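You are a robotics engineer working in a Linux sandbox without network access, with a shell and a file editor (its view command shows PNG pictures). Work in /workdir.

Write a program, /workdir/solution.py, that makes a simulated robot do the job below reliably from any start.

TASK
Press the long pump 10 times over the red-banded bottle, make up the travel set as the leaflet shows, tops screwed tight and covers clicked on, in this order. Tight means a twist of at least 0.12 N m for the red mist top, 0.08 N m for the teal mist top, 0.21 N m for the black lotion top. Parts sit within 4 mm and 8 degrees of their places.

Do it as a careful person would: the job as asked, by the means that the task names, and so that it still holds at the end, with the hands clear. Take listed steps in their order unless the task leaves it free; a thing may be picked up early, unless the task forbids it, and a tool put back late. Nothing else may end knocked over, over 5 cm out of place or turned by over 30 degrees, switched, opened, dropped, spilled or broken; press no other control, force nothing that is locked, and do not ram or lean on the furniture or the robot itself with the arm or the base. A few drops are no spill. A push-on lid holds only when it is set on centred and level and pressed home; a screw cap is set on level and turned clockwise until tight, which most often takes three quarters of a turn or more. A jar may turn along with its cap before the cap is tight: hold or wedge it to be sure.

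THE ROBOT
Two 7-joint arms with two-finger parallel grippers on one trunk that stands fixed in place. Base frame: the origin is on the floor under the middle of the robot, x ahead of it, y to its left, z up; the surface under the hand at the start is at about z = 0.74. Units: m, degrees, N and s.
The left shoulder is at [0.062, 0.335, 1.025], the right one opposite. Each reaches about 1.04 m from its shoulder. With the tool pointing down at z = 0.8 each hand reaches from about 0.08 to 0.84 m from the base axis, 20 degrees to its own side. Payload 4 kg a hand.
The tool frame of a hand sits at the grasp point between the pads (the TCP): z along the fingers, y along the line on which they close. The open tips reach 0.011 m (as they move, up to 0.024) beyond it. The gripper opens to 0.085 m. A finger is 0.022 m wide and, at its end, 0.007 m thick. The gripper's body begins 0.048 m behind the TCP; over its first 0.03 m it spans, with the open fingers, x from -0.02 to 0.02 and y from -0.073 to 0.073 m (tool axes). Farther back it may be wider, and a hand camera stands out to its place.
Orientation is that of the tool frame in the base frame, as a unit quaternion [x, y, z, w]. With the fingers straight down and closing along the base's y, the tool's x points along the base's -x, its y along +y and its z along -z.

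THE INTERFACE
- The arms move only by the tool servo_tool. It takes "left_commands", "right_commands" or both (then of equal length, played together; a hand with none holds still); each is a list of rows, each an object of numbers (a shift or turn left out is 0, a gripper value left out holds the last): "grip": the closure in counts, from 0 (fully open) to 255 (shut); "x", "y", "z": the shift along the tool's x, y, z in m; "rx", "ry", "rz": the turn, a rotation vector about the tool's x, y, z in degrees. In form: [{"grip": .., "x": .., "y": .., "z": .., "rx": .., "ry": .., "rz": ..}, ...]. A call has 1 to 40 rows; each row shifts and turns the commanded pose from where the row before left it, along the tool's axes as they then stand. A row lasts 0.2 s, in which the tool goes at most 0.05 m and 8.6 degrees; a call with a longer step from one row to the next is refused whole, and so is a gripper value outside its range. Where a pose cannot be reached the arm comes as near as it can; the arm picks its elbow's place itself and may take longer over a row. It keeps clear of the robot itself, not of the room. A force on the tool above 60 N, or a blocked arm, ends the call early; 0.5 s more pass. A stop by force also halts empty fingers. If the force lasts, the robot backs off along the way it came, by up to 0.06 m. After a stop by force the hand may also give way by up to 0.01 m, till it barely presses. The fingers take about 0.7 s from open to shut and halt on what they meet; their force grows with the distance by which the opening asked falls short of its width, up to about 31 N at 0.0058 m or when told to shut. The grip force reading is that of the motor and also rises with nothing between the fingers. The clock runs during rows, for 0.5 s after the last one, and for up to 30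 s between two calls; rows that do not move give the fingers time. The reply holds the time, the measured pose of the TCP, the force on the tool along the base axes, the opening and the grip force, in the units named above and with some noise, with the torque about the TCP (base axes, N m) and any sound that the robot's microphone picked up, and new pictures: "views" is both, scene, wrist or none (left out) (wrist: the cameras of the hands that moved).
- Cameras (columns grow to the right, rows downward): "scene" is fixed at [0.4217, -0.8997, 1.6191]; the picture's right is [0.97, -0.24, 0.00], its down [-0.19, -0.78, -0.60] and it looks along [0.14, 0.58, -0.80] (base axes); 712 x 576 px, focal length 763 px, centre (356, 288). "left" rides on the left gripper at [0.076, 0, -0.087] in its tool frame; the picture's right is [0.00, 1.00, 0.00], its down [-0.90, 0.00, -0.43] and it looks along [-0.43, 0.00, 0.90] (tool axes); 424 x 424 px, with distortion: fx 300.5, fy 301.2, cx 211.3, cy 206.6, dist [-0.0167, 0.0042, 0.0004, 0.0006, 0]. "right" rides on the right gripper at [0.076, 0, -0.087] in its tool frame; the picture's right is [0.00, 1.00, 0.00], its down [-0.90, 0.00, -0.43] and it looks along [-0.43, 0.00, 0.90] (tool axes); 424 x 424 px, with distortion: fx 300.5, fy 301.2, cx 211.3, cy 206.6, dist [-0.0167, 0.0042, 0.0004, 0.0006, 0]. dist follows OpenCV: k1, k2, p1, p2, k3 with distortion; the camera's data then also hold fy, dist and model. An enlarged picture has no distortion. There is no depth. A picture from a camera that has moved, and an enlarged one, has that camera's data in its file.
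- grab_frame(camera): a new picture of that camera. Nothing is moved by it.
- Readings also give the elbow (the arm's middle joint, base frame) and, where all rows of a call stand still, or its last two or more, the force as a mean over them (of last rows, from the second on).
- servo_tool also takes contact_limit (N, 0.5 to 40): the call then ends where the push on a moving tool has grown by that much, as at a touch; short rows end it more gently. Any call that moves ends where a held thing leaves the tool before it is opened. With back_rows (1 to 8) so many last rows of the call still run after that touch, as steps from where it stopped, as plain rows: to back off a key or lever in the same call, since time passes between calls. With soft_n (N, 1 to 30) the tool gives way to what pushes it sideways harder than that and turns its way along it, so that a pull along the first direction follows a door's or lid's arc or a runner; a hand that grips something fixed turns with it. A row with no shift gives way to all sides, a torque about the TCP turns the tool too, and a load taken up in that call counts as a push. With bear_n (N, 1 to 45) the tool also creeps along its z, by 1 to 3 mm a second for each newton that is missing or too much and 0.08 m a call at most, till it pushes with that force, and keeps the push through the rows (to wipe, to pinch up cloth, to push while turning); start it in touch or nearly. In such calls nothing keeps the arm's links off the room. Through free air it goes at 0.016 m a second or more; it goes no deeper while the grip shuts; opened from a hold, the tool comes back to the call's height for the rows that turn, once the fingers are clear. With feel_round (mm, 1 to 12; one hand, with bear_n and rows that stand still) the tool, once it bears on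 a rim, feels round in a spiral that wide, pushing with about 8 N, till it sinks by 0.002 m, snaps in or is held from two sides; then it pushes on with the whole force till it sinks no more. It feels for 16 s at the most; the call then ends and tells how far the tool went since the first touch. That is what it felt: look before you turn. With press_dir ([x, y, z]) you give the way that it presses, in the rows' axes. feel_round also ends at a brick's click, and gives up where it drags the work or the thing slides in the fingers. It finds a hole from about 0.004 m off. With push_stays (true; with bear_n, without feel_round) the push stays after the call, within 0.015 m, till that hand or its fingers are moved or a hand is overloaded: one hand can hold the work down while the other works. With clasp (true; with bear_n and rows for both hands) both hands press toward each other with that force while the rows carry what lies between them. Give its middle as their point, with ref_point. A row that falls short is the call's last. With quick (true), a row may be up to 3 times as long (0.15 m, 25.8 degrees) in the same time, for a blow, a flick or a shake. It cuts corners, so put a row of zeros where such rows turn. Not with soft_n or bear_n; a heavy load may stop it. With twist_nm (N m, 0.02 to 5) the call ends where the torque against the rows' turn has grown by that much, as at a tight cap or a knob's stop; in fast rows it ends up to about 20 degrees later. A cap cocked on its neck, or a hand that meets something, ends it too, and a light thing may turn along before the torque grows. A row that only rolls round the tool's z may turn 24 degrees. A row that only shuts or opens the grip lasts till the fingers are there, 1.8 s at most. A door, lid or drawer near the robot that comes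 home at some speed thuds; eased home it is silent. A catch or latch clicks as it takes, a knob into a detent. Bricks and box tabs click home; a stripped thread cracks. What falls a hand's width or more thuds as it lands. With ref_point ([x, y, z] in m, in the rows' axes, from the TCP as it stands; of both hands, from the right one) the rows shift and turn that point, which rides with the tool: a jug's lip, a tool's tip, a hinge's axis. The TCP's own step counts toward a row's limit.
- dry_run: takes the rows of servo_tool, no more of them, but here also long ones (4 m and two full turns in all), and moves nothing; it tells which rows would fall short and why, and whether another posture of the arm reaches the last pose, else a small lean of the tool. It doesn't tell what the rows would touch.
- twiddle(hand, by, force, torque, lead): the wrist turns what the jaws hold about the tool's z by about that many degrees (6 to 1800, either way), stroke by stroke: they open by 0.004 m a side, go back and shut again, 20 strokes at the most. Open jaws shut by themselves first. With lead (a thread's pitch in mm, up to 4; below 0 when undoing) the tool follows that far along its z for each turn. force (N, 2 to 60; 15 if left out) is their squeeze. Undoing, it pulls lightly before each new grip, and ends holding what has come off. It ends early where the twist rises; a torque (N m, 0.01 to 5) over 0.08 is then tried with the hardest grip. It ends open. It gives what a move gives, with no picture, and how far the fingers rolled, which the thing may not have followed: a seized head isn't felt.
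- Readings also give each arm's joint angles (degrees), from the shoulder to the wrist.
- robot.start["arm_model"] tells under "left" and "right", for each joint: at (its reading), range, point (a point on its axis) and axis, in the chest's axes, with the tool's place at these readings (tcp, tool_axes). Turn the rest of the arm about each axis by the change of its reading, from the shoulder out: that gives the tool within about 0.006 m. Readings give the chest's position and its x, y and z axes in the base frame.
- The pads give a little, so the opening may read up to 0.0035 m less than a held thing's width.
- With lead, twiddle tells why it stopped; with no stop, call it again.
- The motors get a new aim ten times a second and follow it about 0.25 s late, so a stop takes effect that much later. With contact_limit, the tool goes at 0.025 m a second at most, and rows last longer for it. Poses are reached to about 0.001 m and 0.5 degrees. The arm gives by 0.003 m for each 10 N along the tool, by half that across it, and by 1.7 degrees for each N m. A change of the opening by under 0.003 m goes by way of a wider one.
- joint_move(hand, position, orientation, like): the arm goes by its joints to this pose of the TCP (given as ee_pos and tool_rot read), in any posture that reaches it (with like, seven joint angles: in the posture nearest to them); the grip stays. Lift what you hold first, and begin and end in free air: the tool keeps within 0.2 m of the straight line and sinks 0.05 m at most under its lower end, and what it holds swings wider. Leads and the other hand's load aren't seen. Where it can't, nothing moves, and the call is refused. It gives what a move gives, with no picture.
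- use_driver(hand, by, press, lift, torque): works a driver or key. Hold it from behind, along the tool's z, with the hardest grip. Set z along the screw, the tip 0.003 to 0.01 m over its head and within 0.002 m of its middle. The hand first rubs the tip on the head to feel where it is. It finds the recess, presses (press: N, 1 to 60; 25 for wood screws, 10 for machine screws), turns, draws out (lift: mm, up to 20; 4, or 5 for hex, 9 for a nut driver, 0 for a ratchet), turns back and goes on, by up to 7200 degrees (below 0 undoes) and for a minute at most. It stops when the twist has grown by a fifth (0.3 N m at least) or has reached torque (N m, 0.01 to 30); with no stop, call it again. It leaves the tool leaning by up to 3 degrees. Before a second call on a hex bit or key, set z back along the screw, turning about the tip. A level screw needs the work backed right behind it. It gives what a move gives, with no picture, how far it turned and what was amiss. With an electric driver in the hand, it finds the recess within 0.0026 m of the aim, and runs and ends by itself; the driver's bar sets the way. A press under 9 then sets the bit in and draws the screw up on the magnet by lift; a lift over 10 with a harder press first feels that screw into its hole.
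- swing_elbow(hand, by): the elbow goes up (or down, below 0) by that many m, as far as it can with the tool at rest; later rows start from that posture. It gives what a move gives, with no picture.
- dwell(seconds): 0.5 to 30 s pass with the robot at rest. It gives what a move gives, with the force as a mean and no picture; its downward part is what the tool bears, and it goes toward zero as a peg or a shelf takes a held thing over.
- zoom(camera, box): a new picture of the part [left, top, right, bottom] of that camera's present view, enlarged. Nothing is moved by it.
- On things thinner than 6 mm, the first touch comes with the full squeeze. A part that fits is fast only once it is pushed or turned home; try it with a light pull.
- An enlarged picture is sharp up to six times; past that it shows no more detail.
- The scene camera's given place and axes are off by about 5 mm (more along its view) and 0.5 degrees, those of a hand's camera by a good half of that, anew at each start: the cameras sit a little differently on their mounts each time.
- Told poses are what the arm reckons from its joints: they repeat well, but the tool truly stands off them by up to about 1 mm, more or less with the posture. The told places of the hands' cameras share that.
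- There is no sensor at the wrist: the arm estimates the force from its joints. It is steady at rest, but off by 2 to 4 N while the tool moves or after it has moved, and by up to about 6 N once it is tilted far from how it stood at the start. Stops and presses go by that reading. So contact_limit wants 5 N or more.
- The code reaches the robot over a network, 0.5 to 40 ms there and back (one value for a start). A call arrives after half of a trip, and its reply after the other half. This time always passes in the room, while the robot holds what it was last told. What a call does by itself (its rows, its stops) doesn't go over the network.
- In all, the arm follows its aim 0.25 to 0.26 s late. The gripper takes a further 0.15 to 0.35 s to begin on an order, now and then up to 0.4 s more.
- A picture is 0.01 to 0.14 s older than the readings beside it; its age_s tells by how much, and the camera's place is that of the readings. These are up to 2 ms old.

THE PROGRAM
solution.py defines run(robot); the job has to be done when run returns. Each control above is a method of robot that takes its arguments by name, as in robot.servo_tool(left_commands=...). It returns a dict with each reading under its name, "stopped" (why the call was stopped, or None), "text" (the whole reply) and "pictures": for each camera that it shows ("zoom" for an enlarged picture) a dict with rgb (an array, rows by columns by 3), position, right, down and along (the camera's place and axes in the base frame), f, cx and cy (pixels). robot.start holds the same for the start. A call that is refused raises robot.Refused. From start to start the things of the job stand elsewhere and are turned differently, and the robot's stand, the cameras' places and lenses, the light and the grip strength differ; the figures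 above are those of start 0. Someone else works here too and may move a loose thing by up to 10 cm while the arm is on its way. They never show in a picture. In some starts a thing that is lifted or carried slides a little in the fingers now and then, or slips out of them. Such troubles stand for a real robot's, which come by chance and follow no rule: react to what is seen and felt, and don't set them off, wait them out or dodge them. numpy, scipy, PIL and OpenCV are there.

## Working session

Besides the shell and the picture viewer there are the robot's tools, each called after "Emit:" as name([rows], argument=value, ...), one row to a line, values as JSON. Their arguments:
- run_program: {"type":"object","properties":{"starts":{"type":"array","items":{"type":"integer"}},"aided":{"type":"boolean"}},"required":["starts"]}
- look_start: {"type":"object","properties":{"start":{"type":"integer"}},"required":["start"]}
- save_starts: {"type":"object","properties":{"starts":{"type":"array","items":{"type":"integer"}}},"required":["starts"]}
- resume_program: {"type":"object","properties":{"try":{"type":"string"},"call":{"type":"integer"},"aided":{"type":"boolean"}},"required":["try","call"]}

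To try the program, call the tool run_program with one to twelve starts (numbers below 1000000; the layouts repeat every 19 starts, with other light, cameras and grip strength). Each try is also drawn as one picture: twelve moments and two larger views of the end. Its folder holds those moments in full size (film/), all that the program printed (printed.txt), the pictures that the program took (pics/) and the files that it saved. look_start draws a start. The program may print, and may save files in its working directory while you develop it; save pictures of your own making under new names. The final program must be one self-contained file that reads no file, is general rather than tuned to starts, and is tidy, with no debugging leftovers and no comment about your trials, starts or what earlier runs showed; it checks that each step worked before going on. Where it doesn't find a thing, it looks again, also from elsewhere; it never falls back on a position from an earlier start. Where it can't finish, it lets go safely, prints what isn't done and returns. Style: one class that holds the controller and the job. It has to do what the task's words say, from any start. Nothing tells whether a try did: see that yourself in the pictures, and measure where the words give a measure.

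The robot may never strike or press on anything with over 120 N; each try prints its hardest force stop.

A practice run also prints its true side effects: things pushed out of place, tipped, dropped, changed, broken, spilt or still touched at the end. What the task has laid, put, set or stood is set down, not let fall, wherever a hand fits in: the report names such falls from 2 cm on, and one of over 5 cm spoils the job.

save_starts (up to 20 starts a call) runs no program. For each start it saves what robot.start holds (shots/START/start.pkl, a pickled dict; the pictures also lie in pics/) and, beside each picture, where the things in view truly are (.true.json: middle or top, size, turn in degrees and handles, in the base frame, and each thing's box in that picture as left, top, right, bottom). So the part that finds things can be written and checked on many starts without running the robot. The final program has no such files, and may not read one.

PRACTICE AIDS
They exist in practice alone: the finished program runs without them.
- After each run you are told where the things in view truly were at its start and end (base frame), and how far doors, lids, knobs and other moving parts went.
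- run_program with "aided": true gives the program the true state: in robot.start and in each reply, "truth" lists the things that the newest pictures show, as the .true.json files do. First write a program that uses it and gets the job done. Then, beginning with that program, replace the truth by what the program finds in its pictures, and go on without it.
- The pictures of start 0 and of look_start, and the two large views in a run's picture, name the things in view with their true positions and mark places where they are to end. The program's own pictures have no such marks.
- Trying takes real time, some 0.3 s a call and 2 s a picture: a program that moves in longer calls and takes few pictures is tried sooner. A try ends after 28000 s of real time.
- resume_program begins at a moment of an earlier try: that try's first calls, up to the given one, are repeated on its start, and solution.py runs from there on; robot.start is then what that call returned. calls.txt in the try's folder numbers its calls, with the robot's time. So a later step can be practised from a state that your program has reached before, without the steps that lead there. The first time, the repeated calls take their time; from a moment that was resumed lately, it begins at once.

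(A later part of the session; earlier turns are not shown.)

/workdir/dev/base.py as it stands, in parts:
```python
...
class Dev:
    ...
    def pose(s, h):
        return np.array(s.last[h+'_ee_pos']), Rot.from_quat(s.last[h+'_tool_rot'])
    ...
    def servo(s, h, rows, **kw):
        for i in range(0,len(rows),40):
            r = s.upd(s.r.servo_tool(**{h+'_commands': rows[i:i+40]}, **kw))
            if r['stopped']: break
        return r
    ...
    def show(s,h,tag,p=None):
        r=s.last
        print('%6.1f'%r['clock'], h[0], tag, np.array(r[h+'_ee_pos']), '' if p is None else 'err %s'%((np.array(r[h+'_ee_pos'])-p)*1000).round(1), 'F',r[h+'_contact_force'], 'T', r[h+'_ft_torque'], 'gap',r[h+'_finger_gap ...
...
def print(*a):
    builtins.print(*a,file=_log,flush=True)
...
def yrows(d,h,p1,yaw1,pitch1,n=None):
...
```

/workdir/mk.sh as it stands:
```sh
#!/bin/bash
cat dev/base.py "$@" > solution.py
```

```bash
cd /workdir && cat > off/cover.py <<'E'
import numpy as np
from scipy.spatial.transform import Rotation as Rot
def down(yaw,pitch): return Rot.from_euler('z', yaw, degrees=True) * Rot.from_euler('y', -pitch, degrees=True) * Rot.from_quat([0, 1, 0, 0])
V=np.array([(.36,-.68,1.05,-20,15),(.54,-.62,1.04,5,25),(.54,-.36,1.04,15,25),(.52,-.16,1.04,45,20),(.36,-.30,1.05,70,5),(.40,-.58,1.05,100,5),(.5,-.58,1.06,170,0),(.5,-.22,1.06,190,0),(.64,-.28,1.04,280,15),(.4,-.36,1.04,285,15)],float)
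xs=np.arange(.28,.89,.04);ys=np.arange(.12,-.83,-.04)
P=np.array([[[x,y,.77] for y in ys] for x in xs])
W=np.where(P[...,1]>-.06,np.where(P[...,0]<.56,.25,.05),1)
def one(v):
    p,y,t=v[:3],v[3],v[4]
    R=down(y,t);C=p+R.apply([.076,0,-.087]);M=R.apply([[0,1,0],[-.903,0,-.429],[-.429,0,.903]]);q=(P-C)@M.T;u=300*q[...,0]/q[...,2];v=300*q[...,1]/q[...,2]+207
    d=np.linalg.norm(q,axis=2);el=np.degrees(np.arcsin(np.minimum((C[2]-.77)/d,1)))
    w=p-R.apply([0,0,.3095])-[.062,-.335,1.025];rel=y-np.degrees(np.arctan2(w[1],w[0]))
    ok=.36<np.linalg.norm(w)<.68 and 22<rel<335 and 1.03<=p[2]<=1.1 and 0<=t<=30 and .36<=p[0]<=.70 and -.7<=p[1]<=-.08 and np.hypot(*w[:2])>.24
    return ((q[...,2]>0)&(abs(u)<195)&(v>15)&(v<np.where(abs(u)<80,380,235))&(d<.62)&(el<72)),ok
f=lambda n:(W*np.array([0,3,5,6,6.3,6.4])[np.minimum(n,5)]).sum()
rng=np.random.default_rng(0); M=[one(v)[0] for v in V]; best=f(sum(m.astype(int) for m in M))
for it in range(40000):
    i=rng.integers(len(V)); v=V[i]+rng.integers(-2,3,5)*[.02,.02,.01,5,5]*(rng.random(5)<.6); m,ok=one(v)
    if not ok: continue
    s=f(sum(a.astype(int) for k,a in enumerate(M) if k!=i)+m)
    if s>=best-0.3*rng.random()*(it<30000): best=s;V[i]=v;M[i]=m
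print(V.round(2),[one(v)[1] for v in V]); n=sum(m.astype(int) for m in M)
for x,r in zip(xs[::-1],n[::-1]): print('%.2f'%x,' '.join(map(str,r)))
E
python3 off/cover.py
```

```text
[[ 3.60e-01 -6.00e-01  1.06e+00 -2.00e+01  1.00e+01]
 [ 5.60e-01 -5.20e-01  1.04e+00  0.00e+00  2.50e+01]
 [ 5.40e-01 -4.00e-01  1.03e+00  1.00e+01  3.00e+01]
 [ 5.60e-01 -3.60e-01  1.05e+00  7.00e+01  2.50e+01]
 [ 4.80e-01 -2.60e-01  1.06e+00  7.00e+01  2.00e+01]
 [ 5.00e-01 -4.40e-01  1.05e+00  9.00e+01  2.50e+01]
 [ 5.40e-01 -5.00e-01  1.08e+00  1.85e+02  1.50e+01]
 [ 5.60e-01 -3.60e-01  1.08e+00  1.80e+02  1.50e+01]
 [ 6.80e-01 -4.20e-01  1.04e+00  2.85e+02  2.50e+01]
 [ 5.60e-01 -4.80e-01  1.07e+00  2.70e+02  2.00e+01]] [np.True_, np.True_, np.True_, np.True_, np.True_, np.True_, np.True_, np.True_, np.True_, np.True_]
0.88 0 0 0 0 0 2 3 2 3 3 3 2 2 3 3 3 3 3 3 3 2 3 3 2
0.84 0 0 0 0 1 3 3 3 3 3 3 3 2 3 3 3 3 3 3 4 3 3 3 3
0.80 0 0 0 0 3 3 4 4 4 3 3 3 3 3 3 3 3 4 4 4 3 3 3 3
0.76 0 0 0 1 3 3 4 4 4 5 4 3 3 4 3 4 4 4 5 4 4 3 3 3
0.72 0 1 1 2 2 4 4 4 4 4 5 4 4 3 3 4 4 4 5 4 4 4 4 3
0.68 0 1 2 2 2 3 4 4 4 4 5 5 4 4 4 4 4 4 5 4 4 4 4 3
0.64 1 1 2 2 3 3 3 4 4 4 4 5 4 4 5 5 4 4 4 4 4 4 3 3
0.60 1 1 2 2 3 3 3 4 5 5 4 5 4 4 5 5 6 6 4 4 5 4 3 3
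0.56 1 1 2 2 3 3 3 4 5 5 5 4 4 4 4 4 5 5 5 5 5 4 3 3
0.52 1 1 2 2 3 3 4 4 4 4 4 4 3 4 4 3 4 5 5 4 4 4 3 3
0.48 1 1 2 2 3 3 4 4 4 4 4 4 3 4 4 4 4 4 5 4 4 4 4 3
0.44 0 1 2 2 3 3 4 4 4 4 4 3 3 4 4 4 4 4 4 3 3 3 3 3
0.40 0 1 2 2 3 4 4 4 4 5 4 3 3 4 4 4 4 4 4 4 3 3 3 3
0.36 1 1 2 2 3 4 3 3 3 4 3 3 3 4 4 4 3 3 3 3 3 3 3 3
0.32 1 1 1 1 2 3 3 3 3 3 3 3 3 3 3 2 2 3 3 3 4 3 3 3
0.28 1 1 1 1 2 3 2 2 3 3 3 3 3 2 2 2 2 2 2 3 3 3 3 3
```

```bash
cd /workdir && cat > dev/e9.py <<'E'
VIEWS=[(.36,-.60,1.06,-20,10),(.56,-.52,1.04,0,25),(.54,-.40,1.03,10,30),(.48,-.26,1.06,70,20),(.56,-.36,1.05,70,25),(.50,-.44,1.05,90,25),(.56,-.36,1.08,180,15),(.54,-.50,1.08,185,15),(.56,-.48,1.07,270,20),(.68,-.42,1.04,285,25)]
def run(robot):
    d=Dev(robot); h='right'; out=[]
    def go(v,tag):
        rows=yrows(d,h,np.array(v[:3]),v[3],v[4])
        d.servo(h,rows); d.show(h,tag,np.array(v[:3]))
        a=d.pose(h)
        r=d.servo(h,[{}],views='wrist'); b=d.pose(h); print('   settle',(b[0]-a[0])*1000,np.degrees((a[1].inv()*b[1]).as_rotvec()))
        out.append(dict(pic=r['pictures'][h],pose=b,tag=tag,q=r[h+'_joint angles']))
    r=robot.dry_run(right_commands=[{'rz':-200}]); print({k:v for k,v in r.items() if k!='pictures'})
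    r=robot.dry_run(right_commands=[{'rz':100}]); print({k:v for k,v in r.items() if k!='pictures'})
    for v in VIEWS: go(v,'survey')
    T=dict(d.T)
    d.servo(h,yrows(d,h,np.array([.42,-.18,1.0]),340,0))
    for y in (340,250,160,70): go((.42,-.18,.96,y,0),'roll')
    for y in (70,160,250,340): go((.42,-.18,.89,y,0),'roll')
    pickle.dump((out,T),open('survey.pkl','wb'))
E
./mk.sh dev/e9.py
```

```text
(no output)
```

Emit:
run_program(starts=[0,1,2,3,4,5,6,7,8,9], aided=true)

```text
start 0: the program ran to its end; ended at 51 s after 39 calls; force stops 0; side effects: none; picture: runs/013_start0/film.png
truly, at the start (base frame, m): long pump middle [0.697, -0.552, 0.94], slid to -0.0 (shut 0.0, open 0.02); red-banded bottle middle [0.561, -0.416, 0.785], turned 106.0 degrees; bamboo caddy middle [0.522, -0.209, 0.755], turned -113.0 degrees; teal-banded bottle middle [0.558, -0.612, 0.785], turned -61.0 degrees; black-banded bottle middle [0.49, -0.431, 0.785], turned 143.0 degrees; balm jar middle [0.697, -0.321, 0.762], turned -174.0 degrees; red mist top middle [0.75, -0.197, 0.794], turned 175.0 degrees; red cover middle [0.631, -0.186, 0.754], turned -5.0 degrees; teal mist top middle [0.746, -0.245, 0.794], turned 175.0 degrees; teal cover middle [0.657, -0.123, 0.754], turned -5.0 degrees; black lotion top middle [0.755, -0.149, 0.793], turned 175.0 degrees; long-spouted pump top middle [0.704, -0.565, 0.829], turned -152.0 degrees; round sanitiser bottle middle [0.704, -0.565, 0.819], turned -152.0 degrees
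truly, at the end (base frame, m): long pump middle [0.697, -0.552, 0.94], slid to -0.0 (shut 0.0, open 0.02); red-banded bottle middle [0.561, -0.416, 0.785], turned 106.0 degrees; bamboo caddy middle [0.522, -0.209, 0.755], turned -113.0 degrees; teal-banded bottle middle [0.558, -0.612, 0.785], turned -61.0 degrees; black-banded bottle middle [0.49, -0.431, 0.785], turned 143.0 degrees; balm jar middle [0.697, -0.321, 0.762], turned -174.0 degrees; red mist top middle [0.75, -0.197, 0.794], turned 175.0 degrees; red cover middle [0.631, -0.186, 0.754], turned -5.0 degrees; teal mist top middle [0.746, -0.245, 0.794], turned 175.0 degrees; teal cover middle [0.657, -0.123, 0.754], turned -5.0 degrees; black lotion top middle [0.755, -0.149, 0.793], turned 175.0 degrees; blue arcade button middle [0.57, -0.025, 0.754], turned 0.0 degrees; yellow arcade button middle [0.63, -0.025, 0.754], turned 0.0 degrees; red arcade button middle [0.57, 0.035, 0.754], turned 0.0 degrees; red arcade button middle [0.63, 0.035, 0.754], turned 0.0 degrees; red mist button middle [0.75, -0.197, 0.851], slid to -0.0 (shut 0.0, open 0.005)
truly, parts that move: long pump slides from 0 (shut) to 20 (open) mm: -0 at the start, -0 to -0 on the way, -0 at the end; teal mist button slides from 0 (shut) to 5 (open) mm: -0 at the start, -0 to -0 on the way, -0 at the end; red mist button slides from 0 (shut) to 5 (open) mm: -0 at the start, -0 to -0 on the way, -0 at the end; black lotion pump slides from 0 (shut) to 6 (open) mm: -0 at the start, -0 to -0 on the way, -0 at the end

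start 1: the program ran to its end; ended at 51 s after 39 calls; force stops 0; side effects: none; picture: runs/013_start1/film.png
truly, at the start (base frame, m): long pump middle [0.685, -0.608, 0.94], slid to -0.0 (shut 0.0, open 0.02); red-banded bottle middle [0.459, -0.363, 0.785], turned -103.0 degrees; bamboo caddy middle [0.65, -0.434, 0.755], turned 153.0 degrees; teal-banded bottle middle [0.409, -0.696, 0.785], turned 130.0 degrees; black-banded bottle middle [0.512, -0.671, 0.785], turned -158.0 degrees; balm jar middle [0.719, -0.11, 0.762], turned -166.0 degrees; red mist top middle [0.662, -0.257, 0.794], turned 174.0 degrees; red cover middle [0.543, -0.244, 0.754], turned -6.0 degrees; teal mist top middle [0.657, -0.304, 0.794], turned 174.0 degrees; teal cover middle [0.569, -0.181, 0.754], turned -6.0 degrees; black lotion top middle [0.667, -0.209, 0.793], turned 174.0 degrees; teal mist button middle [0.657, -0.304, 0.851], slid to -0.0 (shut 0.0, open 0.005); blue arcade button middle [0.52, -0.075, 0.754], turned 0.0 degrees; red arcade button middle [0.52, -0.015, 0.754], turned 0.0 degrees; red mist button middle [0.662, -0.257, 0.851], slid to -0.0 (shut 0.0, open 0.005); long-spouted pump top middle [0.692, -0.62, 0.829], turned -149.0 degrees
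truly, at the end (base frame, m): long pump middle [0.685, -0.608, 0.94], slid to -0.0 (shut 0.0, open 0.02); red-banded bottle middle [0.459, -0.363, 0.785], turned -103.0 degrees; bamboo caddy middle [0.65, -0.434, 0.755], turned 153.0 degrees; teal-banded bottle middle [0.409, -0.696, 0.785], turned 130.0 degrees; black-banded bottle middle [0.512, -0.671, 0.785], turned -158.0 degrees; balm jar middle [0.719, -0.11, 0.762], turned -166.0 degrees; red mist top middle [0.662, -0.257, 0.794], turned 174.0 degrees; red cover middle [0.543, -0.244, 0.754], turned -6.0 degrees; teal mist top middle [0.657, -0.304, 0.794], turned 174.0 degrees; teal cover middle [0.569, -0.181, 0.754], turned -6.0 degrees; black lotion top middle [0.667, -0.209, 0.793], turned 174.0 degrees; blue arcade button middle [0.52, -0.075, 0.754], turned 0.0 degrees; yellow arcade button middle [0.58, -0.075, 0.754], turned 0.0 degrees; red arcade button middle [0.52, -0.015, 0.754], turned 0.0 degrees; black lotion pump middle [0.662, -0.208, 0.851], slid to -0.0 (shut 0.0, open 0.006); red mist button middle [0.662, -0.257, 0.851], slid to -0.0 (shut 0.0, open 0.005)
truly, parts that move: long pump slides from 0 (shut) to 20 (open) mm: -0 at the start, -0 to -0 on the way, -0 at the end; teal mist button slides from 0 (shut) to 5 (open) mm: -0 at the start, -0 to -0 on the way, -0 at the end; red mist button slides from 0 (shut) to 5 (open) mm: -0 at the start, -0 to -0 on the way, -0 at the end; black lotion pump slides from 0 (shut) to 6 (open) mm: -0 at the start, -0 to -0 on the way, -0 at the end

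start 2: the program ran to its end; ended at 54 s after 39 calls; force stops 0; side effects: none; picture: runs/013_start2/film.png
truly, at the start (base frame, m): long pump middle [0.684, -0.553, 0.94], slid to -0.0 (shut 0.0, open 0.02); red-banded bottle middle [0.51, -0.68, 0.785], turned -37.0 degrees; bamboo caddy middle [0.514, -0.453, 0.755], turned -71.0 degrees; teal-banded bottle middle [0.655, -0.399, 0.785], turned 55.0 degrees; black-banded bottle middle [0.509, -0.194, 0.785], turned 45.0 degrees; balm jar middle [0.732, -0.438, 0.762], turned 174.0 degrees; red mist top middle [0.679, -0.193, 0.794], turned 179.0 degrees; red cover middle [0.559, -0.19, 0.754], turned -1.0 degrees; teal mist top middle [0.678, -0.241, 0.794], turned 179.0 degrees; teal cover middle [0.581, -0.125, 0.754], turned -1.0 degrees; black lotion top middle [0.68, -0.145, 0.793], turned 179.0 degrees; black lotion pump middle [0.675, -0.145, 0.851], slid to -0.0 (shut 0.0, open 0.006); red mist button middle [0.679, -0.193, 0.851], slid to -0.0 (shut 0.0, open 0.005); red arcade button middle [0.52, -0.015, 0.754], turned 0.0 degrees; blue arcade button middle [0.52, -0.075, 0.754], turned 0.0 degrees; red arcade button middle [0.58, -0.015, 0.754], turned 0.0 degrees
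truly, at the end (base frame, m): long pump middle [0.684, -0.553, 0.94], slid to -0.0 (shut 0.0, open 0.02); red-banded bottle middle [0.51, -0.68, 0.785], turned -37.0 degrees; bamboo caddy middle [0.514, -0.453, 0.755], turned -71.0 degrees; teal-banded bottle middle [0.655, -0.399, 0.785], turned 55.0 degrees; black-banded bottle middle [0.509, -0.194, 0.785], turned 45.0 degrees; balm jar middle [0.732, -0.438, 0.762], turned 174.0 degrees; red mist top middle [0.679, -0.193, 0.794], turned 179.0 degrees; red cover middle [0.559, -0.19, 0.754], turned -1.0 degrees; teal mist top middle [0.678, -0.241, 0.794], turned 179.0 degrees; teal cover middle [0.581, -0.125, 0.754], turned -1.0 degrees; black lotion top middle [0.68, -0.145, 0.793], turned 179.0 degrees; blue arcade button middle [0.52, -0.075, 0.754], turned 0.0 degrees; yellow arcade button middle [0.58, -0.075, 0.754], turned 0.0 degrees; red arcade button middle [0.52, -0.015, 0.754], turned 0.0 degrees; black lotion pump middle [0.675, -0.145, 0.851], slid to -0.0 (shut 0.0, open 0.006); red mist button middle [0.679, -0.193, 0.851], slid to -0.0 (shut 0.0, open 0.005)
truly, parts that move: long pump slides from 0 (shut) to 20 (open) mm: -0 at the start, -0 to -0 on the way, -0 at the end; black lotion pump slides from 0 (shut) to 6 (open) mm: -0 at the start, -0 to -0 on the way, -0 at the end; red mist button slides from 0 (shut) to 5 (open) mm: -0 at the start, -0 to -0 on the way, -0 at the end; teal mist button slides from 0 (shut) to 5 (open) mm: -0 at the start, -0 to -0 on the way, -0 at the end

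start 3: the program ran to its end; ended at 53 s after 39 calls; force stops 0; side effects: none; picture: runs/013_start3/film.png
truly, at the start (base frame, m): long pump middle [0.791, -0.545, 0.94], slid to -0.0 (shut 0.0, open 0.02); red-banded bottle middle [0.478, -0.535, 0.785], turned -136.0 degrees; bamboo caddy middle [0.612, -0.342, 0.755], turned -97.0 degrees; teal-banded bottle middle [0.464, -0.384, 0.785], turned 33.0 degrees; black-banded bottle middle [0.66, -0.548, 0.785], turned 119.0 degrees; balm jar middle [0.574, -0.562, 0.762], turned -30.0 degrees; red mist top middle [0.724, -0.175, 0.794], turned 179.0 degrees; red cover middle [0.604, -0.172, 0.754], turned -1.0 degrees; teal mist top middle [0.723, -0.223, 0.794], turned 179.0 degrees; teal cover middle [0.626, -0.108, 0.754], turned -1.0 degrees; black lotion top middle [0.725, -0.127, 0.793], turned 179.0 degrees; black lotion pump middle [0.72, -0.127, 0.851], slid to -0.0 (shut 0.0, open 0.006); blue arcade button middle [0.57, -0.025, 0.754], turned 0.0 degrees; red arcade button middle [0.57, 0.035, 0.754], turned 0.0 degrees; red mist button middle [0.724, -0.175, 0.851], slid to -0.0 (shut 0.0, open 0.005); yellow arcade button middle [0.63, -0.025, 0.754], turned 0.0 degrees
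truly, at the end (base frame, m): long pump middle [0.791, -0.545, 0.94], slid to -0.0 (shut 0.0, open 0.02); red-banded bottle middle [0.478, -0.535, 0.785], turned -136.0 degrees; bamboo caddy middle [0.612, -0.342, 0.755], turned -97.0 degrees; teal-banded bottle middle [0.464, -0.384, 0.785], turned 33.0 degrees; black-banded bottle middle [0.66, -0.548, 0.785], turned 119.0 degrees; balm jar middle [0.574, -0.562, 0.762], turned -30.0 degrees; red mist top middle [0.724, -0.175, 0.794], turned 179.0 degrees; red cover middle [0.604, -0.172, 0.754], turned -1.0 degrees; teal mist top middle [0.723, -0.223, 0.794], turned 179.0 degrees; teal cover middle [0.626, -0.108, 0.754], turned -1.0 degrees; black lotion top middle [0.725, -0.127, 0.793], turned 179.0 degrees; blue arcade button middle [0.57, -0.025, 0.754], turned 0.0 degrees; yellow arcade button middle [0.63, -0.025, 0.754], turned 0.0 degrees; red arcade button middle [0.57, 0.035, 0.754], turned 0.0 degrees; red mist button middle [0.724, -0.175, 0.851], slid to -0.0 (shut 0.0, open 0.005); black lotion pump middle [0.72, -0.127, 0.851], slid to -0.0 (shut 0.0, open 0.006)
truly, parts that move: long pump slides from 0 (shut) to 20 (open) mm: -0 at the start, -0 to -0 on the way, -0 at the end; black lotion pump slides from 0 (shut) to 6 (open) mm: -0 at the start, -0 to -0 on the way, -0 at the end; red mist button slides from 0 (shut) to 5 (open) mm: -0 at the start, -0 to -0 on the way, -0 at the end; teal mist button slides from 0 (shut) to 5 (open) mm: -0 at the start, -0 to -0 on the way, -0 at the end

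start 4: the program ran to its end; ended at 53 s after 39 calls; force stops 0; side effects: none; picture: runs/013_start4/film.png
truly, at the start (base frame, m): long pump middle [0.773, -0.634, 0.94], slid to -0.0 (shut 0.0, open 0.02); red-banded bottle middle [0.666, -0.559, 0.785], turned -178.0 degrees; bamboo caddy middle [0.58, -0.372, 0.755], turned -141.0 degrees; teal-banded bottle middle [0.588, -0.581, 0.785], turned 97.0 degrees; black-banded bottle middle [0.803, -0.462, 0.785], turned -35.0 degrees; balm jar middle [0.784, -0.334, 0.762], turned 177.0 degrees; red mist top middle [0.75, -0.187, 0.794], turned -176.0 degrees; red cover middle [0.63, -0.196, 0.754], turned 4.0 degrees; teal mist top middle [0.753, -0.235, 0.794], turned -176.0 degrees; teal cover middle [0.646, -0.129, 0.754], turned 4.0 degrees; black lotion top middle [0.747, -0.139, 0.793], turned -176.0 degrees
truly, at the end (base frame, m): long pump middle [0.773, -0.634, 0.94], slid to -0.0 (shut 0.0, open 0.02); red-banded bottle middle [0.666, -0.559, 0.785], turned -178.0 degrees; bamboo caddy middle [0.58, -0.372, 0.755], turned -141.0 degrees; teal-banded bottle middle [0.588, -0.581, 0.785], turned 97.0 degrees; black-banded bottle middle [0.803, -0.462, 0.785], turned -35.0 degrees; balm jar middle [0.784, -0.334, 0.762], turned 177.0 degrees; red mist top middle [0.75, -0.187, 0.794], turned -176.0 degrees; red cover middle [0.63, -0.196, 0.754], turned 4.0 degrees; teal mist top middle [0.753, -0.235, 0.794], turned -176.0 degrees; teal cover middle [0.646, -0.129, 0.754], turned 4.0 degrees; black lotion top middle [0.747, -0.139, 0.793], turned -176.0 degrees; blue arcade button middle [0.62, -0.075, 0.754], turned 0.0 degrees; red arcade button middle [0.62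, -0.015, 0.754], turned 0.0 degrees; yellow arcade button middle [0.68, -0.075, 0.754], turned 0.0 degrees; black lotion pump middle [0.741, -0.14, 0.851], slid to -0.0 (shut 0.0, open 0.006); red mist button middle [0.75, -0.187, 0.851], slid to -0.0 (shut 0.0, open 0.005)
truly, parts that move: long pump slides from 0 (shut) to 20 (open) mm: -0 at the start, -0 to -0 on the way, -0 at the end; teal mist button slides from 0 (shut) to 5 (open) mm: -0 at the start, -0 to -0 on the way, -0 at the end; red mist button slides from 0 (shut) to 5 (open) mm: -0 at the start, -0 to -0 on the way, -0 at the end; black lotion pump slides from 0 (shut) to 6 (open) mm: -0 at the start, -0 to -0 on the way, -0 at the end

start 5: the program ran to its end; ended at 52 s after 39 calls; force stops 0; side effects: none; picture: runs/013_start5/film.png
truly, at the start (base frame, m): long pump middle [0.645, -0.552, 0.94], slid to -0.0 (shut 0.0, open 0.02); red-banded bottle middle [0.454, -0.372, 0.785], turned -16.0 degrees; bamboo caddy middle [0.613, -0.394, 0.755], turned -178.0 degrees; teal-banded bottle middle [0.378, -0.336, 0.785], turned 157.0 degrees; black-banded bottle middle [0.309, -0.534, 0.785], turned 4.0 degrees; balm jar middle [0.538, -0.568, 0.762], turned -5.0 degrees; red mist top middle [0.569, -0.24, 0.794], turned 172.0 degrees; red cover middle [0.45, -0.224, 0.754], turned -8.0 degrees; teal mist top middle [0.562, -0.287, 0.794], turned 172.0 degrees; teal cover middle [0.479, -0.162, 0.754], turned -8.0 degrees; black lotion top middle [0.575, -0.192, 0.793], turned 172.0 degrees; long-spouted pump top middle [0.645, -0.567, 0.829], turned -179.0 degrees; teal mist button middle [0.562, -0.287, 0.851], slid to -0.0 (shut 0.0, open 0.005); red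 mist button middle [0.569, -0.24, 0.851], slid to -0.0 (shut 0.0, open 0.005); round sanitiser bottle middle [0.645, -0.567, 0.819], turned -179.0 degrees; black lotion pump middle [0.57, -0.192, 0.851], slid to -0.0 (shut 0.0, open 0.006)
truly, at the end (base frame, m): long pump middle [0.645, -0.552, 0.94], slid to -0.0 (shut 0.0, open 0.02); red-banded bottle middle [0.454, -0.372, 0.785], turned -16.0 degrees; bamboo caddy middle [0.613, -0.394, 0.755], turned -178.0 degrees; teal-banded bottle middle [0.378, -0.336, 0.785], turned 157.0 degrees; balm jar middle [0.538, -0.568, 0.762], turned -5.0 degrees; red mist top middle [0.569, -0.24, 0.794], turned 172.0 degrees; red cover middle [0.45, -0.224, 0.754], turned -8.0 degrees; teal mist top middle [0.562, -0.287, 0.794], turned 172.0 degrees; teal cover middle [0.479, -0.162, 0.754], turned -8.0 degrees; black lotion top middle [0.575, -0.192, 0.793], turned 172.0 degrees; black lotion pump middle [0.57, -0.192, 0.851], slid to -0.0 (shut 0.0, open 0.006); red mist button middle [0.569, -0.24, 0.851], slid to -0.0 (shut 0.0, open 0.005); teal mist button middle [0.562, -0.287, 0.851], slid to -0.0 (shut 0.0, open 0.005); drying stand middle [0.569, -0.24, 0.78], turned -98.0 degrees; blue arcade button middle [0.52, -0.025, 0.754], turned 0.0 degrees; yellow arcade button middle [0.58, -0.025, 0.754], turned 0.0 degrees
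truly, parts that move: long pump slides from 0 (shut) to 20 (open) mm: -0 at the start, -0 to -0 on the way, -0 at the end; teal mist button slides from 0 (shut) to 5 (open) mm: -0 at the start, -0 to -0 on the way, -0 at the end; red mist button slides from 0 (shut) to 5 (open) mm: -0 at the start, -0 to -0 on the way, -0 at the end; black lotion pump slides from 0 (shut) to 6 (open) mm: -0 at the start, -0 to -0 on the way, -0 at the end

start 6: the program ran to its end; ended at 51 s after 39 calls; force stops 0; side effects: none; picture: runs/013_start6/film.png
truly, at the start (base frame, m): long pump middle [0.741, -0.533, 0.94], slid to -0.0 (shut 0.0, open 0.02); red-banded bottle middle [0.486, -0.503, 0.785], turned -96.0 degrees; bamboo caddy middle [0.487, -0.347, 0.755], turned 120.0 degrees; teal-banded bottle middle [0.672, -0.459, 0.785], turned 108.0 degrees; black-banded bottle middle [0.758, -0.406, 0.785], turned -21.0 degrees; balm jar middle [0.734, -0.693, 0.762], turned 160.0 degrees; red mist top middle [0.729, -0.251, 0.794], turned 168.0 degrees; red cover middle [0.612, -0.227, 0.754], turned -12.0 degrees; teal mist top middle [0.72, -0.298, 0.794], turned 168.0 degrees; teal cover middle [0.644, -0.168, 0.754], turned -12.0 degrees; black lotion top middle [0.739, -0.204, 0.793], turned 168.0 degrees; red arcade button middle [0.57, -0.015, 0.754], turned 0.0 degrees; blue arcade button middle [0.57, -0.075, 0.754], turned 0.0 degrees; red arcade button middle [0.63, -0.015, 0.754], turned 0.0 degrees; yellow arcade button middle [0.63, -0.075, 0.754], turned 0.0 degrees
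truly, at the end (base frame, m): long pump middle [0.741, -0.533, 0.94], slid to -0.0 (shut 0.0, open 0.02); red-banded bottle middle [0.486, -0.503, 0.785], turned -96.0 degrees; bamboo caddy middle [0.487, -0.347, 0.755], turned 120.0 degrees; teal-banded bottle middle [0.672, -0.459, 0.785], turned 108.0 degrees; black-banded bottle middle [0.758, -0.406, 0.785], turned -21.0 degrees; balm jar middle [0.734, -0.693, 0.762], turned 160.0 degrees; red mist top middle [0.729, -0.251, 0.794], turned 168.0 degrees; red cover middle [0.612, -0.227, 0.754], turned -12.0 degrees; teal mist top middle [0.72, -0.298, 0.794], turned 168.0 degrees; teal cover middle [0.644, -0.168, 0.754], turned -12.0 degrees; black lotion top middle [0.739, -0.204, 0.793], turned 168.0 degrees; blue arcade button middle [0.57, -0.075, 0.754], turned 0.0 degrees; red arcade button middle [0.57, -0.015, 0.754], turned 0.0 degrees; yellow arcade button middle [0.63, -0.075, 0.754], turned 0.0 degrees; red arcade button middle [0.63, -0.015, 0.754], turned 0.0 degrees; black lotion pump middle [0.734, -0.203, 0.851], slid to -0.0 (shut 0.0, open 0.006)
truly, parts that move: long pump slides from 0 (shut) to 20 (open) mm: -0 at the start, -0 to -0 on the way, -0 at the end; teal mist button slides from 0 (shut) to 5 (open) mm: -0 at the start, -0 to -0 on the way, -0 at the end; red mist button slides from 0 (shut) to 5 (open) mm: -0 at the start, -0 to -0 on the way, -0 at the end; black lotion pump slides from 0 (shut) to 6 (open) mm: -0 at the start, -0 to -0 on the way, -0 at the end

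start 7: the program ran to its end; ended at 49 s after 39 calls; force stops 0; side effects: none; picture: runs/013_start7/film.png
truly, at the start (base frame, m): long pump middle [0.732, -0.672, 0.94], slid to -0.0 (shut 0.0, open 0.02); red-banded bottle middle [0.471, -0.539, 0.785], turned 139.0 degrees; bamboo caddy middle [0.613, -0.447, 0.755], turned -89.0 degrees; teal-banded bottle middle [0.527, -0.559, 0.785], turned -79.0 degrees; black-banded bottle middle [0.609, -0.613, 0.785], turned -122.0 degrees; balm jar middle [0.721, -0.527, 0.762], turned -161.0 degrees; red mist top middle [0.722, -0.308, 0.794], turned 175.0 degrees; red cover middle [0.603, -0.297, 0.754], turned -5.0 degrees; teal mist top middle [0.718, -0.355, 0.794], turned 175.0 degrees; teal cover middle [0.629, -0.234, 0.754], turned -5.0 degrees; black lotion top middle [0.727, -0.26, 0.793], turned 175.0 degrees; red arcade button middle [0.57, -0.065, 0.754], turned 0.0 degrees; blue arcade button middle [0.57, -0.125, 0.754], turned 0.0 degrees; red arcade button middle [0.63, -0.065, 0.754], turned 0.0 degrees; yellow arcade button middle [0.63, -0.125, 0.754], turned 0.0 degrees
truly, at the end (base frame, m): long pump middle [0.732, -0.672, 0.94], slid to -0.0 (shut 0.0, open 0.02); red-banded bottle middle [0.471, -0.539, 0.785], turned 139.0 degrees; bamboo caddy middle [0.613, -0.447, 0.755], turned -89.0 degrees; teal-banded bottle middle [0.527, -0.559, 0.785], turned -79.0 degrees; black-banded bottle middle [0.609, -0.613, 0.785], turned -122.0 degrees; balm jar middle [0.721, -0.527, 0.762], turned -161.0 degrees; red mist top middle [0.722, -0.308, 0.794], turned 175.0 degrees; red cover middle [0.603, -0.297, 0.754], turned -5.0 degrees; teal mist top middle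 [0.718, -0.355, 0.794], turned 175.0 degrees; teal cover middle [0.629, -0.234, 0.754], turned -5.0 degrees; black lotion top middle [0.727, -0.26, 0.793], turned 175.0 degrees; blue arcade button middle [0.57, -0.125, 0.754], turned 0.0 degrees; red arcade button middle [0.57, -0.065, 0.754], turned 0.0 degrees; yellow arcade button middle [0.63, -0.125, 0.754], turned 0.0 degrees; red arcade button middle [0.63, -0.065, 0.754], turned 0.0 degrees; green arcade button middle [0.69, -0.125, 0.754], turned 0.0 degrees
truly, parts that move: long pump slides from 0 (shut) to 20 (open) mm: -0 at the start, -0 to -0 on the way, -0 at the end; teal mist button slides from 0 (shut) to 5 (open) mm: -0 at the start, -0 to -0 on the way, -0 at the end; red mist button slides from 0 (shut) to 5 (open) mm: -0 at the start, -0 to -0 on the way, -0 at the end; black lotion pump slides from 0 (shut) to 6 (open) mm: -0 at the start, -0 to -0 on the way, -0 at the end

start 8: the program ran to its end; ended at 52 s after 39 calls; force stops 0; side effects: none; picture: runs/013_start8/film.png
truly, at the start (base frame, m): long pump middle [0.759, -0.52, 0.94], slid to -0.0 (shut 0.0, open 0.02); red-banded bottle middle [0.54, -0.412, 0.785], turned -156.0 degrees; bamboo caddy middle [0.611, -0.325, 0.755], turned -91.0 degrees; teal-banded bottle middle [0.774, -0.286, 0.785], turned -105.0 degrees; black-banded bottle middle [0.478, -0.245, 0.785], turned -72.0 degrees; balm jar middle [0.719, -0.352, 0.762], turned -167.0 degrees; red mist top middle [0.71, -0.164, 0.794], turned -179.0 degrees; red cover middle [0.59, -0.165, 0.754], turned 1.0 degrees; teal mist top middle [0.711, -0.212, 0.794], turned -179.0 degrees; teal cover middle [0.609, -0.1, 0.754], turned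 1.0 degrees; black lotion top middle [0.71, -0.116, 0.793], turned -179.0 degrees; blue arcade button middle [0.57, -0.025, 0.754], turned 0.0 degrees; red arcade button middle [0.57, 0.035, 0.754], turned 0.0 degrees; black lotion pump middle [0.704, -0.116, 0.851], slid to -0.0 (shut 0.0, open 0.006); yellow arcade button middle [0.63, -0.025, 0.754], turned 0.0 degrees; red arcade button middle [0.63, 0.035, 0.754], turned 0.0 degrees
truly, at the end (base frame, m): long pump middle [0.759, -0.52, 0.94], slid to -0.0 (shut 0.0, open 0.02); red-banded bottle middle [0.54, -0.412, 0.785], turned -156.0 degrees; bamboo caddy middle [0.611, -0.325, 0.755], turned -91.0 degrees; teal-banded bottle middle [0.774, -0.286, 0.785], turned -105.0 degrees; black-banded bottle middle [0.478, -0.245, 0.785], turned -72.0 degrees; balm jar middle [0.719, -0.352, 0.762], turned -167.0 degrees; red mist top middle [0.71, -0.164, 0.794], turned -179.0 degrees; red cover middle [0.59, -0.165, 0.754], turned 1.0 degrees; teal mist top middle [0.711, -0.212, 0.794], turned -179.0 degrees; teal cover middle [0.609, -0.1, 0.754], turned 1.0 degrees; black lotion top middle [0.71, -0.116, 0.793], turned -179.0 degrees; blue arcade button middle [0.57, -0.025, 0.754], turned 0.0 degrees; red mist button middle [0.71, -0.164, 0.851], slid to -0.0 (shut 0.0, open 0.005); yellow arcade button middle [0.63, -0.025, 0.754], turned 0.0 degrees; black lotion pump middle [0.704, -0.116, 0.851], slid to -0.0 (shut 0.0, open 0.006); red arcade button middle [0.57, 0.035, 0.754], turned 0.0 degrees
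truly, parts that move: long pump slides from 0 (shut) to 20 (open) mm: -0 at the start, -0 to -0 on the way, -0 at the end; black lotion pump slides from 0 (shut) to 6 (open) mm: -0 at the start, -0 to -0 on the way, -0 at the end; teal mist button slides from 0 (shut) to 5 (open) mm: -0 at the start, -0 to -0 on the way, -0 at the end; red mist button slides from 0 (shut) to 5 (open) mm: -0 at the start, -0 to -0 on the way, -0 at the end

start 9: the program ran to its end; ended at 50 s after 39 calls; force stops 0; side effects: none; picture: runs/013_start9/film.png
truly, at the start (base frame, m): long pump middle [0.682, -0.54, 0.94], slid to -0.0 (shut 0.0, open 0.02); red-banded bottle middle [0.669, -0.656, 0.785], turned 36.0 degrees; bamboo caddy middle [0.695, -0.35, 0.755], turned -3.0 degrees; teal-banded bottle middle [0.565, -0.487, 0.785], turned -168.0 degrees; black-banded bottle middle [0.524, -0.407, 0.785], turned 89.0 degrees; balm jar middle [0.478, -0.558, 0.762], turned 89.0 degrees; red mist top middle [0.677, -0.188, 0.794], turned -169.0 degrees; red cover middle [0.559, -0.212, 0.754], turned 11.0 degrees; teal mist top middle [0.686, -0.235, 0.794], turned -169.0 degrees; teal cover middle [0.566, -0.144, 0.754], turned 11.0 degrees; black lotion top middle [0.667, -0.141, 0.793], turned -169.0 degrees; black lotion pump middle [0.662, -0.142, 0.851], slid to -0.0 (shut 0.0, open 0.006); long-spouted pump top middle [0.691, -0.551, 0.829], turned -143.0 degrees; red mist button middle [0.677, -0.188, 0.851], slid to -0.0 (shut 0.0, open 0.005); blue arcade button middle [0.57, -0.025, 0.754], turned 0.0 degrees; teal mist button middle [0.686, -0.235, 0.851], slid to -0.0 (shut 0.0, open 0.005)
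truly, at the end (base frame, m): long pump middle [0.682, -0.54, 0.94], slid to -0.0 (shut 0.0, open 0.02); red-banded bottle middle [0.669, -0.656, 0.785], turned 36.0 degrees; bamboo caddy middle [0.695, -0.35, 0.755], turned -3.0 degrees; teal-banded bottle middle [0.565, -0.487, 0.785], turned -168.0 degrees; black-banded bottle middle [0.524, -0.407, 0.785], turned 89.0 degrees; balm jar middle [0.478, -0.558, 0.762], turned 89.0 degrees; red mist top middle [0.677, -0.188, 0.794], turned -169.0 degrees; red cover middle [0.559, -0.212, 0.754], turned 11.0 degrees; teal mist top middle [0.686, -0.235, 0.794], turned -169.0 degrees; teal cover middle [0.566, -0.144, 0.754], turned 11.0 degrees; black lotion top middle [0.667, -0.141, 0.793], turned -169.0 degrees; black lotion pump middle [0.662, -0.142, 0.851], slid to -0.0 (shut 0.0, open 0.006); blue arcade button middle [0.57, -0.025, 0.754], turned 0.0 degrees; red mist button middle [0.677, -0.188, 0.851], slid to -0.0 (shut 0.0, open 0.005); teal mist button middle [0.686, -0.235, 0.851], slid to -0.0 (shut 0.0, open 0.005); drying stand middle [0.677, -0.188, 0.78], turned -79.0 degrees
truly, parts that move: long pump slides from 0 (shut) to 20 (open) mm: -0 at the start, -0 to -0 on the way, -0 at the end; black lotion pump slides from 0 (shut) to 6 (open) mm: -0 at the start, -0 to -0 on the way, -0 at the end; red mist button slides from 0 (shut) to 5 (open) mm: -0 at the start, -0 to -0 on the way, -0 at the end; teal mist button slides from 0 (shut) to 5 (open) mm: -0 at the start, -0 to -0 on the way, -0 at the end
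```

```bash
cd /workdir && head -c 1500 runs/013_start0/log.txt | cut -c1-420; echo; grep -h settle runs/013_start0/log.txt | head -18 | cut -c1-80; grep -h ' r ' runs/013_start[0-9]/log.txt | awk '{print}' | sed -n '1,18p' | sed 's/F \[.*j /j /' | cut -c1-130
```

```text
{'stopped': None, 'text': 'every row is in reach', 'every row is in reach': '', 'truth': [{'name': 'long pump', 'centre': [0.697, -0.552, 0.94], 'handles': [[0.704, -0.565, 0.948]], 'moves': 'slides', 'axis': [0.0, 0.0, -1.0], 'now': -0.0, 'shut_open': [0.0, 0.02]}, {'name': 'red-banded bottle', 'centre': [0.561, -0.416, 0.785], 'size': [0.031, 0.031, 0.091], 'yaw': 106.0, 'tilt': 0, 'foot_top_z': [0.74, 0.831]}, {'n

   settle [-0.2 -0.1  0.1] [ 0.1124 -0.0197 -0.0101]
   settle [-0.3  0.3  0.2] [-0.0885 -0.3355  0.1369]
   settle [ 0.1 -0.5  0.2] [-0.1978  0.1174  0.1823]
   settle [ 0.1 -0.3 -0.2] [-0.0762 -0.0764  0.1085]
   settle [-0.2  0.2 -0.2] [0.2177 0.1348 0.1148]
   settle [ 0.1 -0.2  0.2] [-0.2022  0.0795  0.2107]
   settle [ 0.   0.  -0.3] [ 0.0298 -0.0002  0.2271]
   settle [ 0.   0.  -0.4] [-0.3256 -0.0156  0.1586]
   settle [-0.8 -0.3  0.1] [0.0408 0.1737 0.2397]
   settle [-0.2 -0.3 -0.3] [-0.2609  0.0671 -0.0125]
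   settle [ 0.  -0.1 -0.1] [0. 0. 0.]
   settle [ 0.1 -0.2  0. ] [0. 0. 0.]
   settle [ 0.1 -0.2  0.2] [0. 0. 0.]
   settle [ 0.4 -0.1  0.1] [-0.1595  0.0278 -0.1595]
   settle [-0.2 -0.1  0. ] [ 0.0942  0.0659 -0.1594]
   settle [-0.2  0.1 -0.1] [ 0.1128 -0.0196  0.2257]
   settle [-0.1  0.2  0. ] [ 0.0664 -0.0935  0.2533]
   settle [0.  0.  0.1] [ 0.0003 -0.0001  0.1128]
   1.7 r survey [ 0.3597 -0.6001  1.0604] err [-0.3 -0.1  0.4] j [14, 12, 74, 99, -20, 70, -136] 
   3.9 r survey [ 0.5606 -0.5202  1.0387] err [ 0.6 -0.2 -1.3] j [13, 23, 57, 94, -40, 58, -124] 
   5.7 r survey [ 0.5392 -0.3995  1.0302] err [-0.8  0.5  0.2] j [28, 10, 53, 110, -37, 43, -124] 
   8.7 r survey [ 0.4802 -0.2601  1.0595] err [ 0.2 -0.1 -0.5] j [29, 13, 42, 96, -30, 74, -89] 
  10.5 r survey [ 0.5597 -0.3607  1.0506] err [-0.3 -0.7  0.6] j [7, 28, 41, 81, -43, 86, -72] 
  12.3 r survey [ 0.4996 -0.4399  1.0503] err [-0.4  0.1  0.3] j [-7, 30, 38, 76, -36, 97, -46] 
  15.7 r survey [ 0.5602 -0.3598  1.0804] err [0.2 0.2 0.4] j [5, 40, 21, 46, -10, 111, 11] 
  17.5 r survey [ 0.5403 -0.5001  1.0799] err [ 0.3 -0.1 -0.1] j [-8, 40, 23, 45, -7, 110, 31] 
  20.9 r survey [ 0.5605 -0.4791  1.0703] err [0.5 0.9 0.3] j [-2, 27, 6, 70, 17, 81, 95] 
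  22.8 r survey [ 0.6804 -0.4198  1.0397] err [ 0.4  0.2 -0.3] j [6, 41, 6, 54, 21, 80, 100] 
  27.8 r roll [ 0.4199 -0.1796  0.96  ] err [-0.1  0.4  0. ] j [7, 18, -19, 103, 6, 60, 131] 
  31.2 r roll [ 0.42   -0.1795  0.9596] err [ 0.   0.5 -0.4] j [22, 17, -1, 104, 0, 60, 48] 
  34.6 r roll [ 0.4193 -0.1791  0.9598] err [-0.7  0.9 -0.2] j [34, 16, 15, 105, -5, 60, -37] 
  38.0 r roll [ 0.4197 -0.1804  0.9596] err [-0.3 -0.4 -0.4] j [49, 18, 34, 105, -11, 60, -121] 
  39.6 r roll [ 0.42   -0.1802  0.8903] err [ 0.  -0.2  0.3] j [46, 24, 32, 111, -16, 49, -116] 
  43.0 r roll [ 0.4199 -0.1805  0.8903] err [-0.1 -0.5  0.3] j [28, 22, 8, 111, -4, 47, -38] 
  46.5 r roll [ 0.4199 -0.1801  0.89  ] err [-0.1 -0.1  0. ] j [12, 24, -15, 110, 8, 48, 40] 
  49.9 r roll [ 0.4202 -0.1803  0.8903] err [ 0.2 -0.3  0.3] j [-4, 27, -37, 110, 21, 50, 117] 
```

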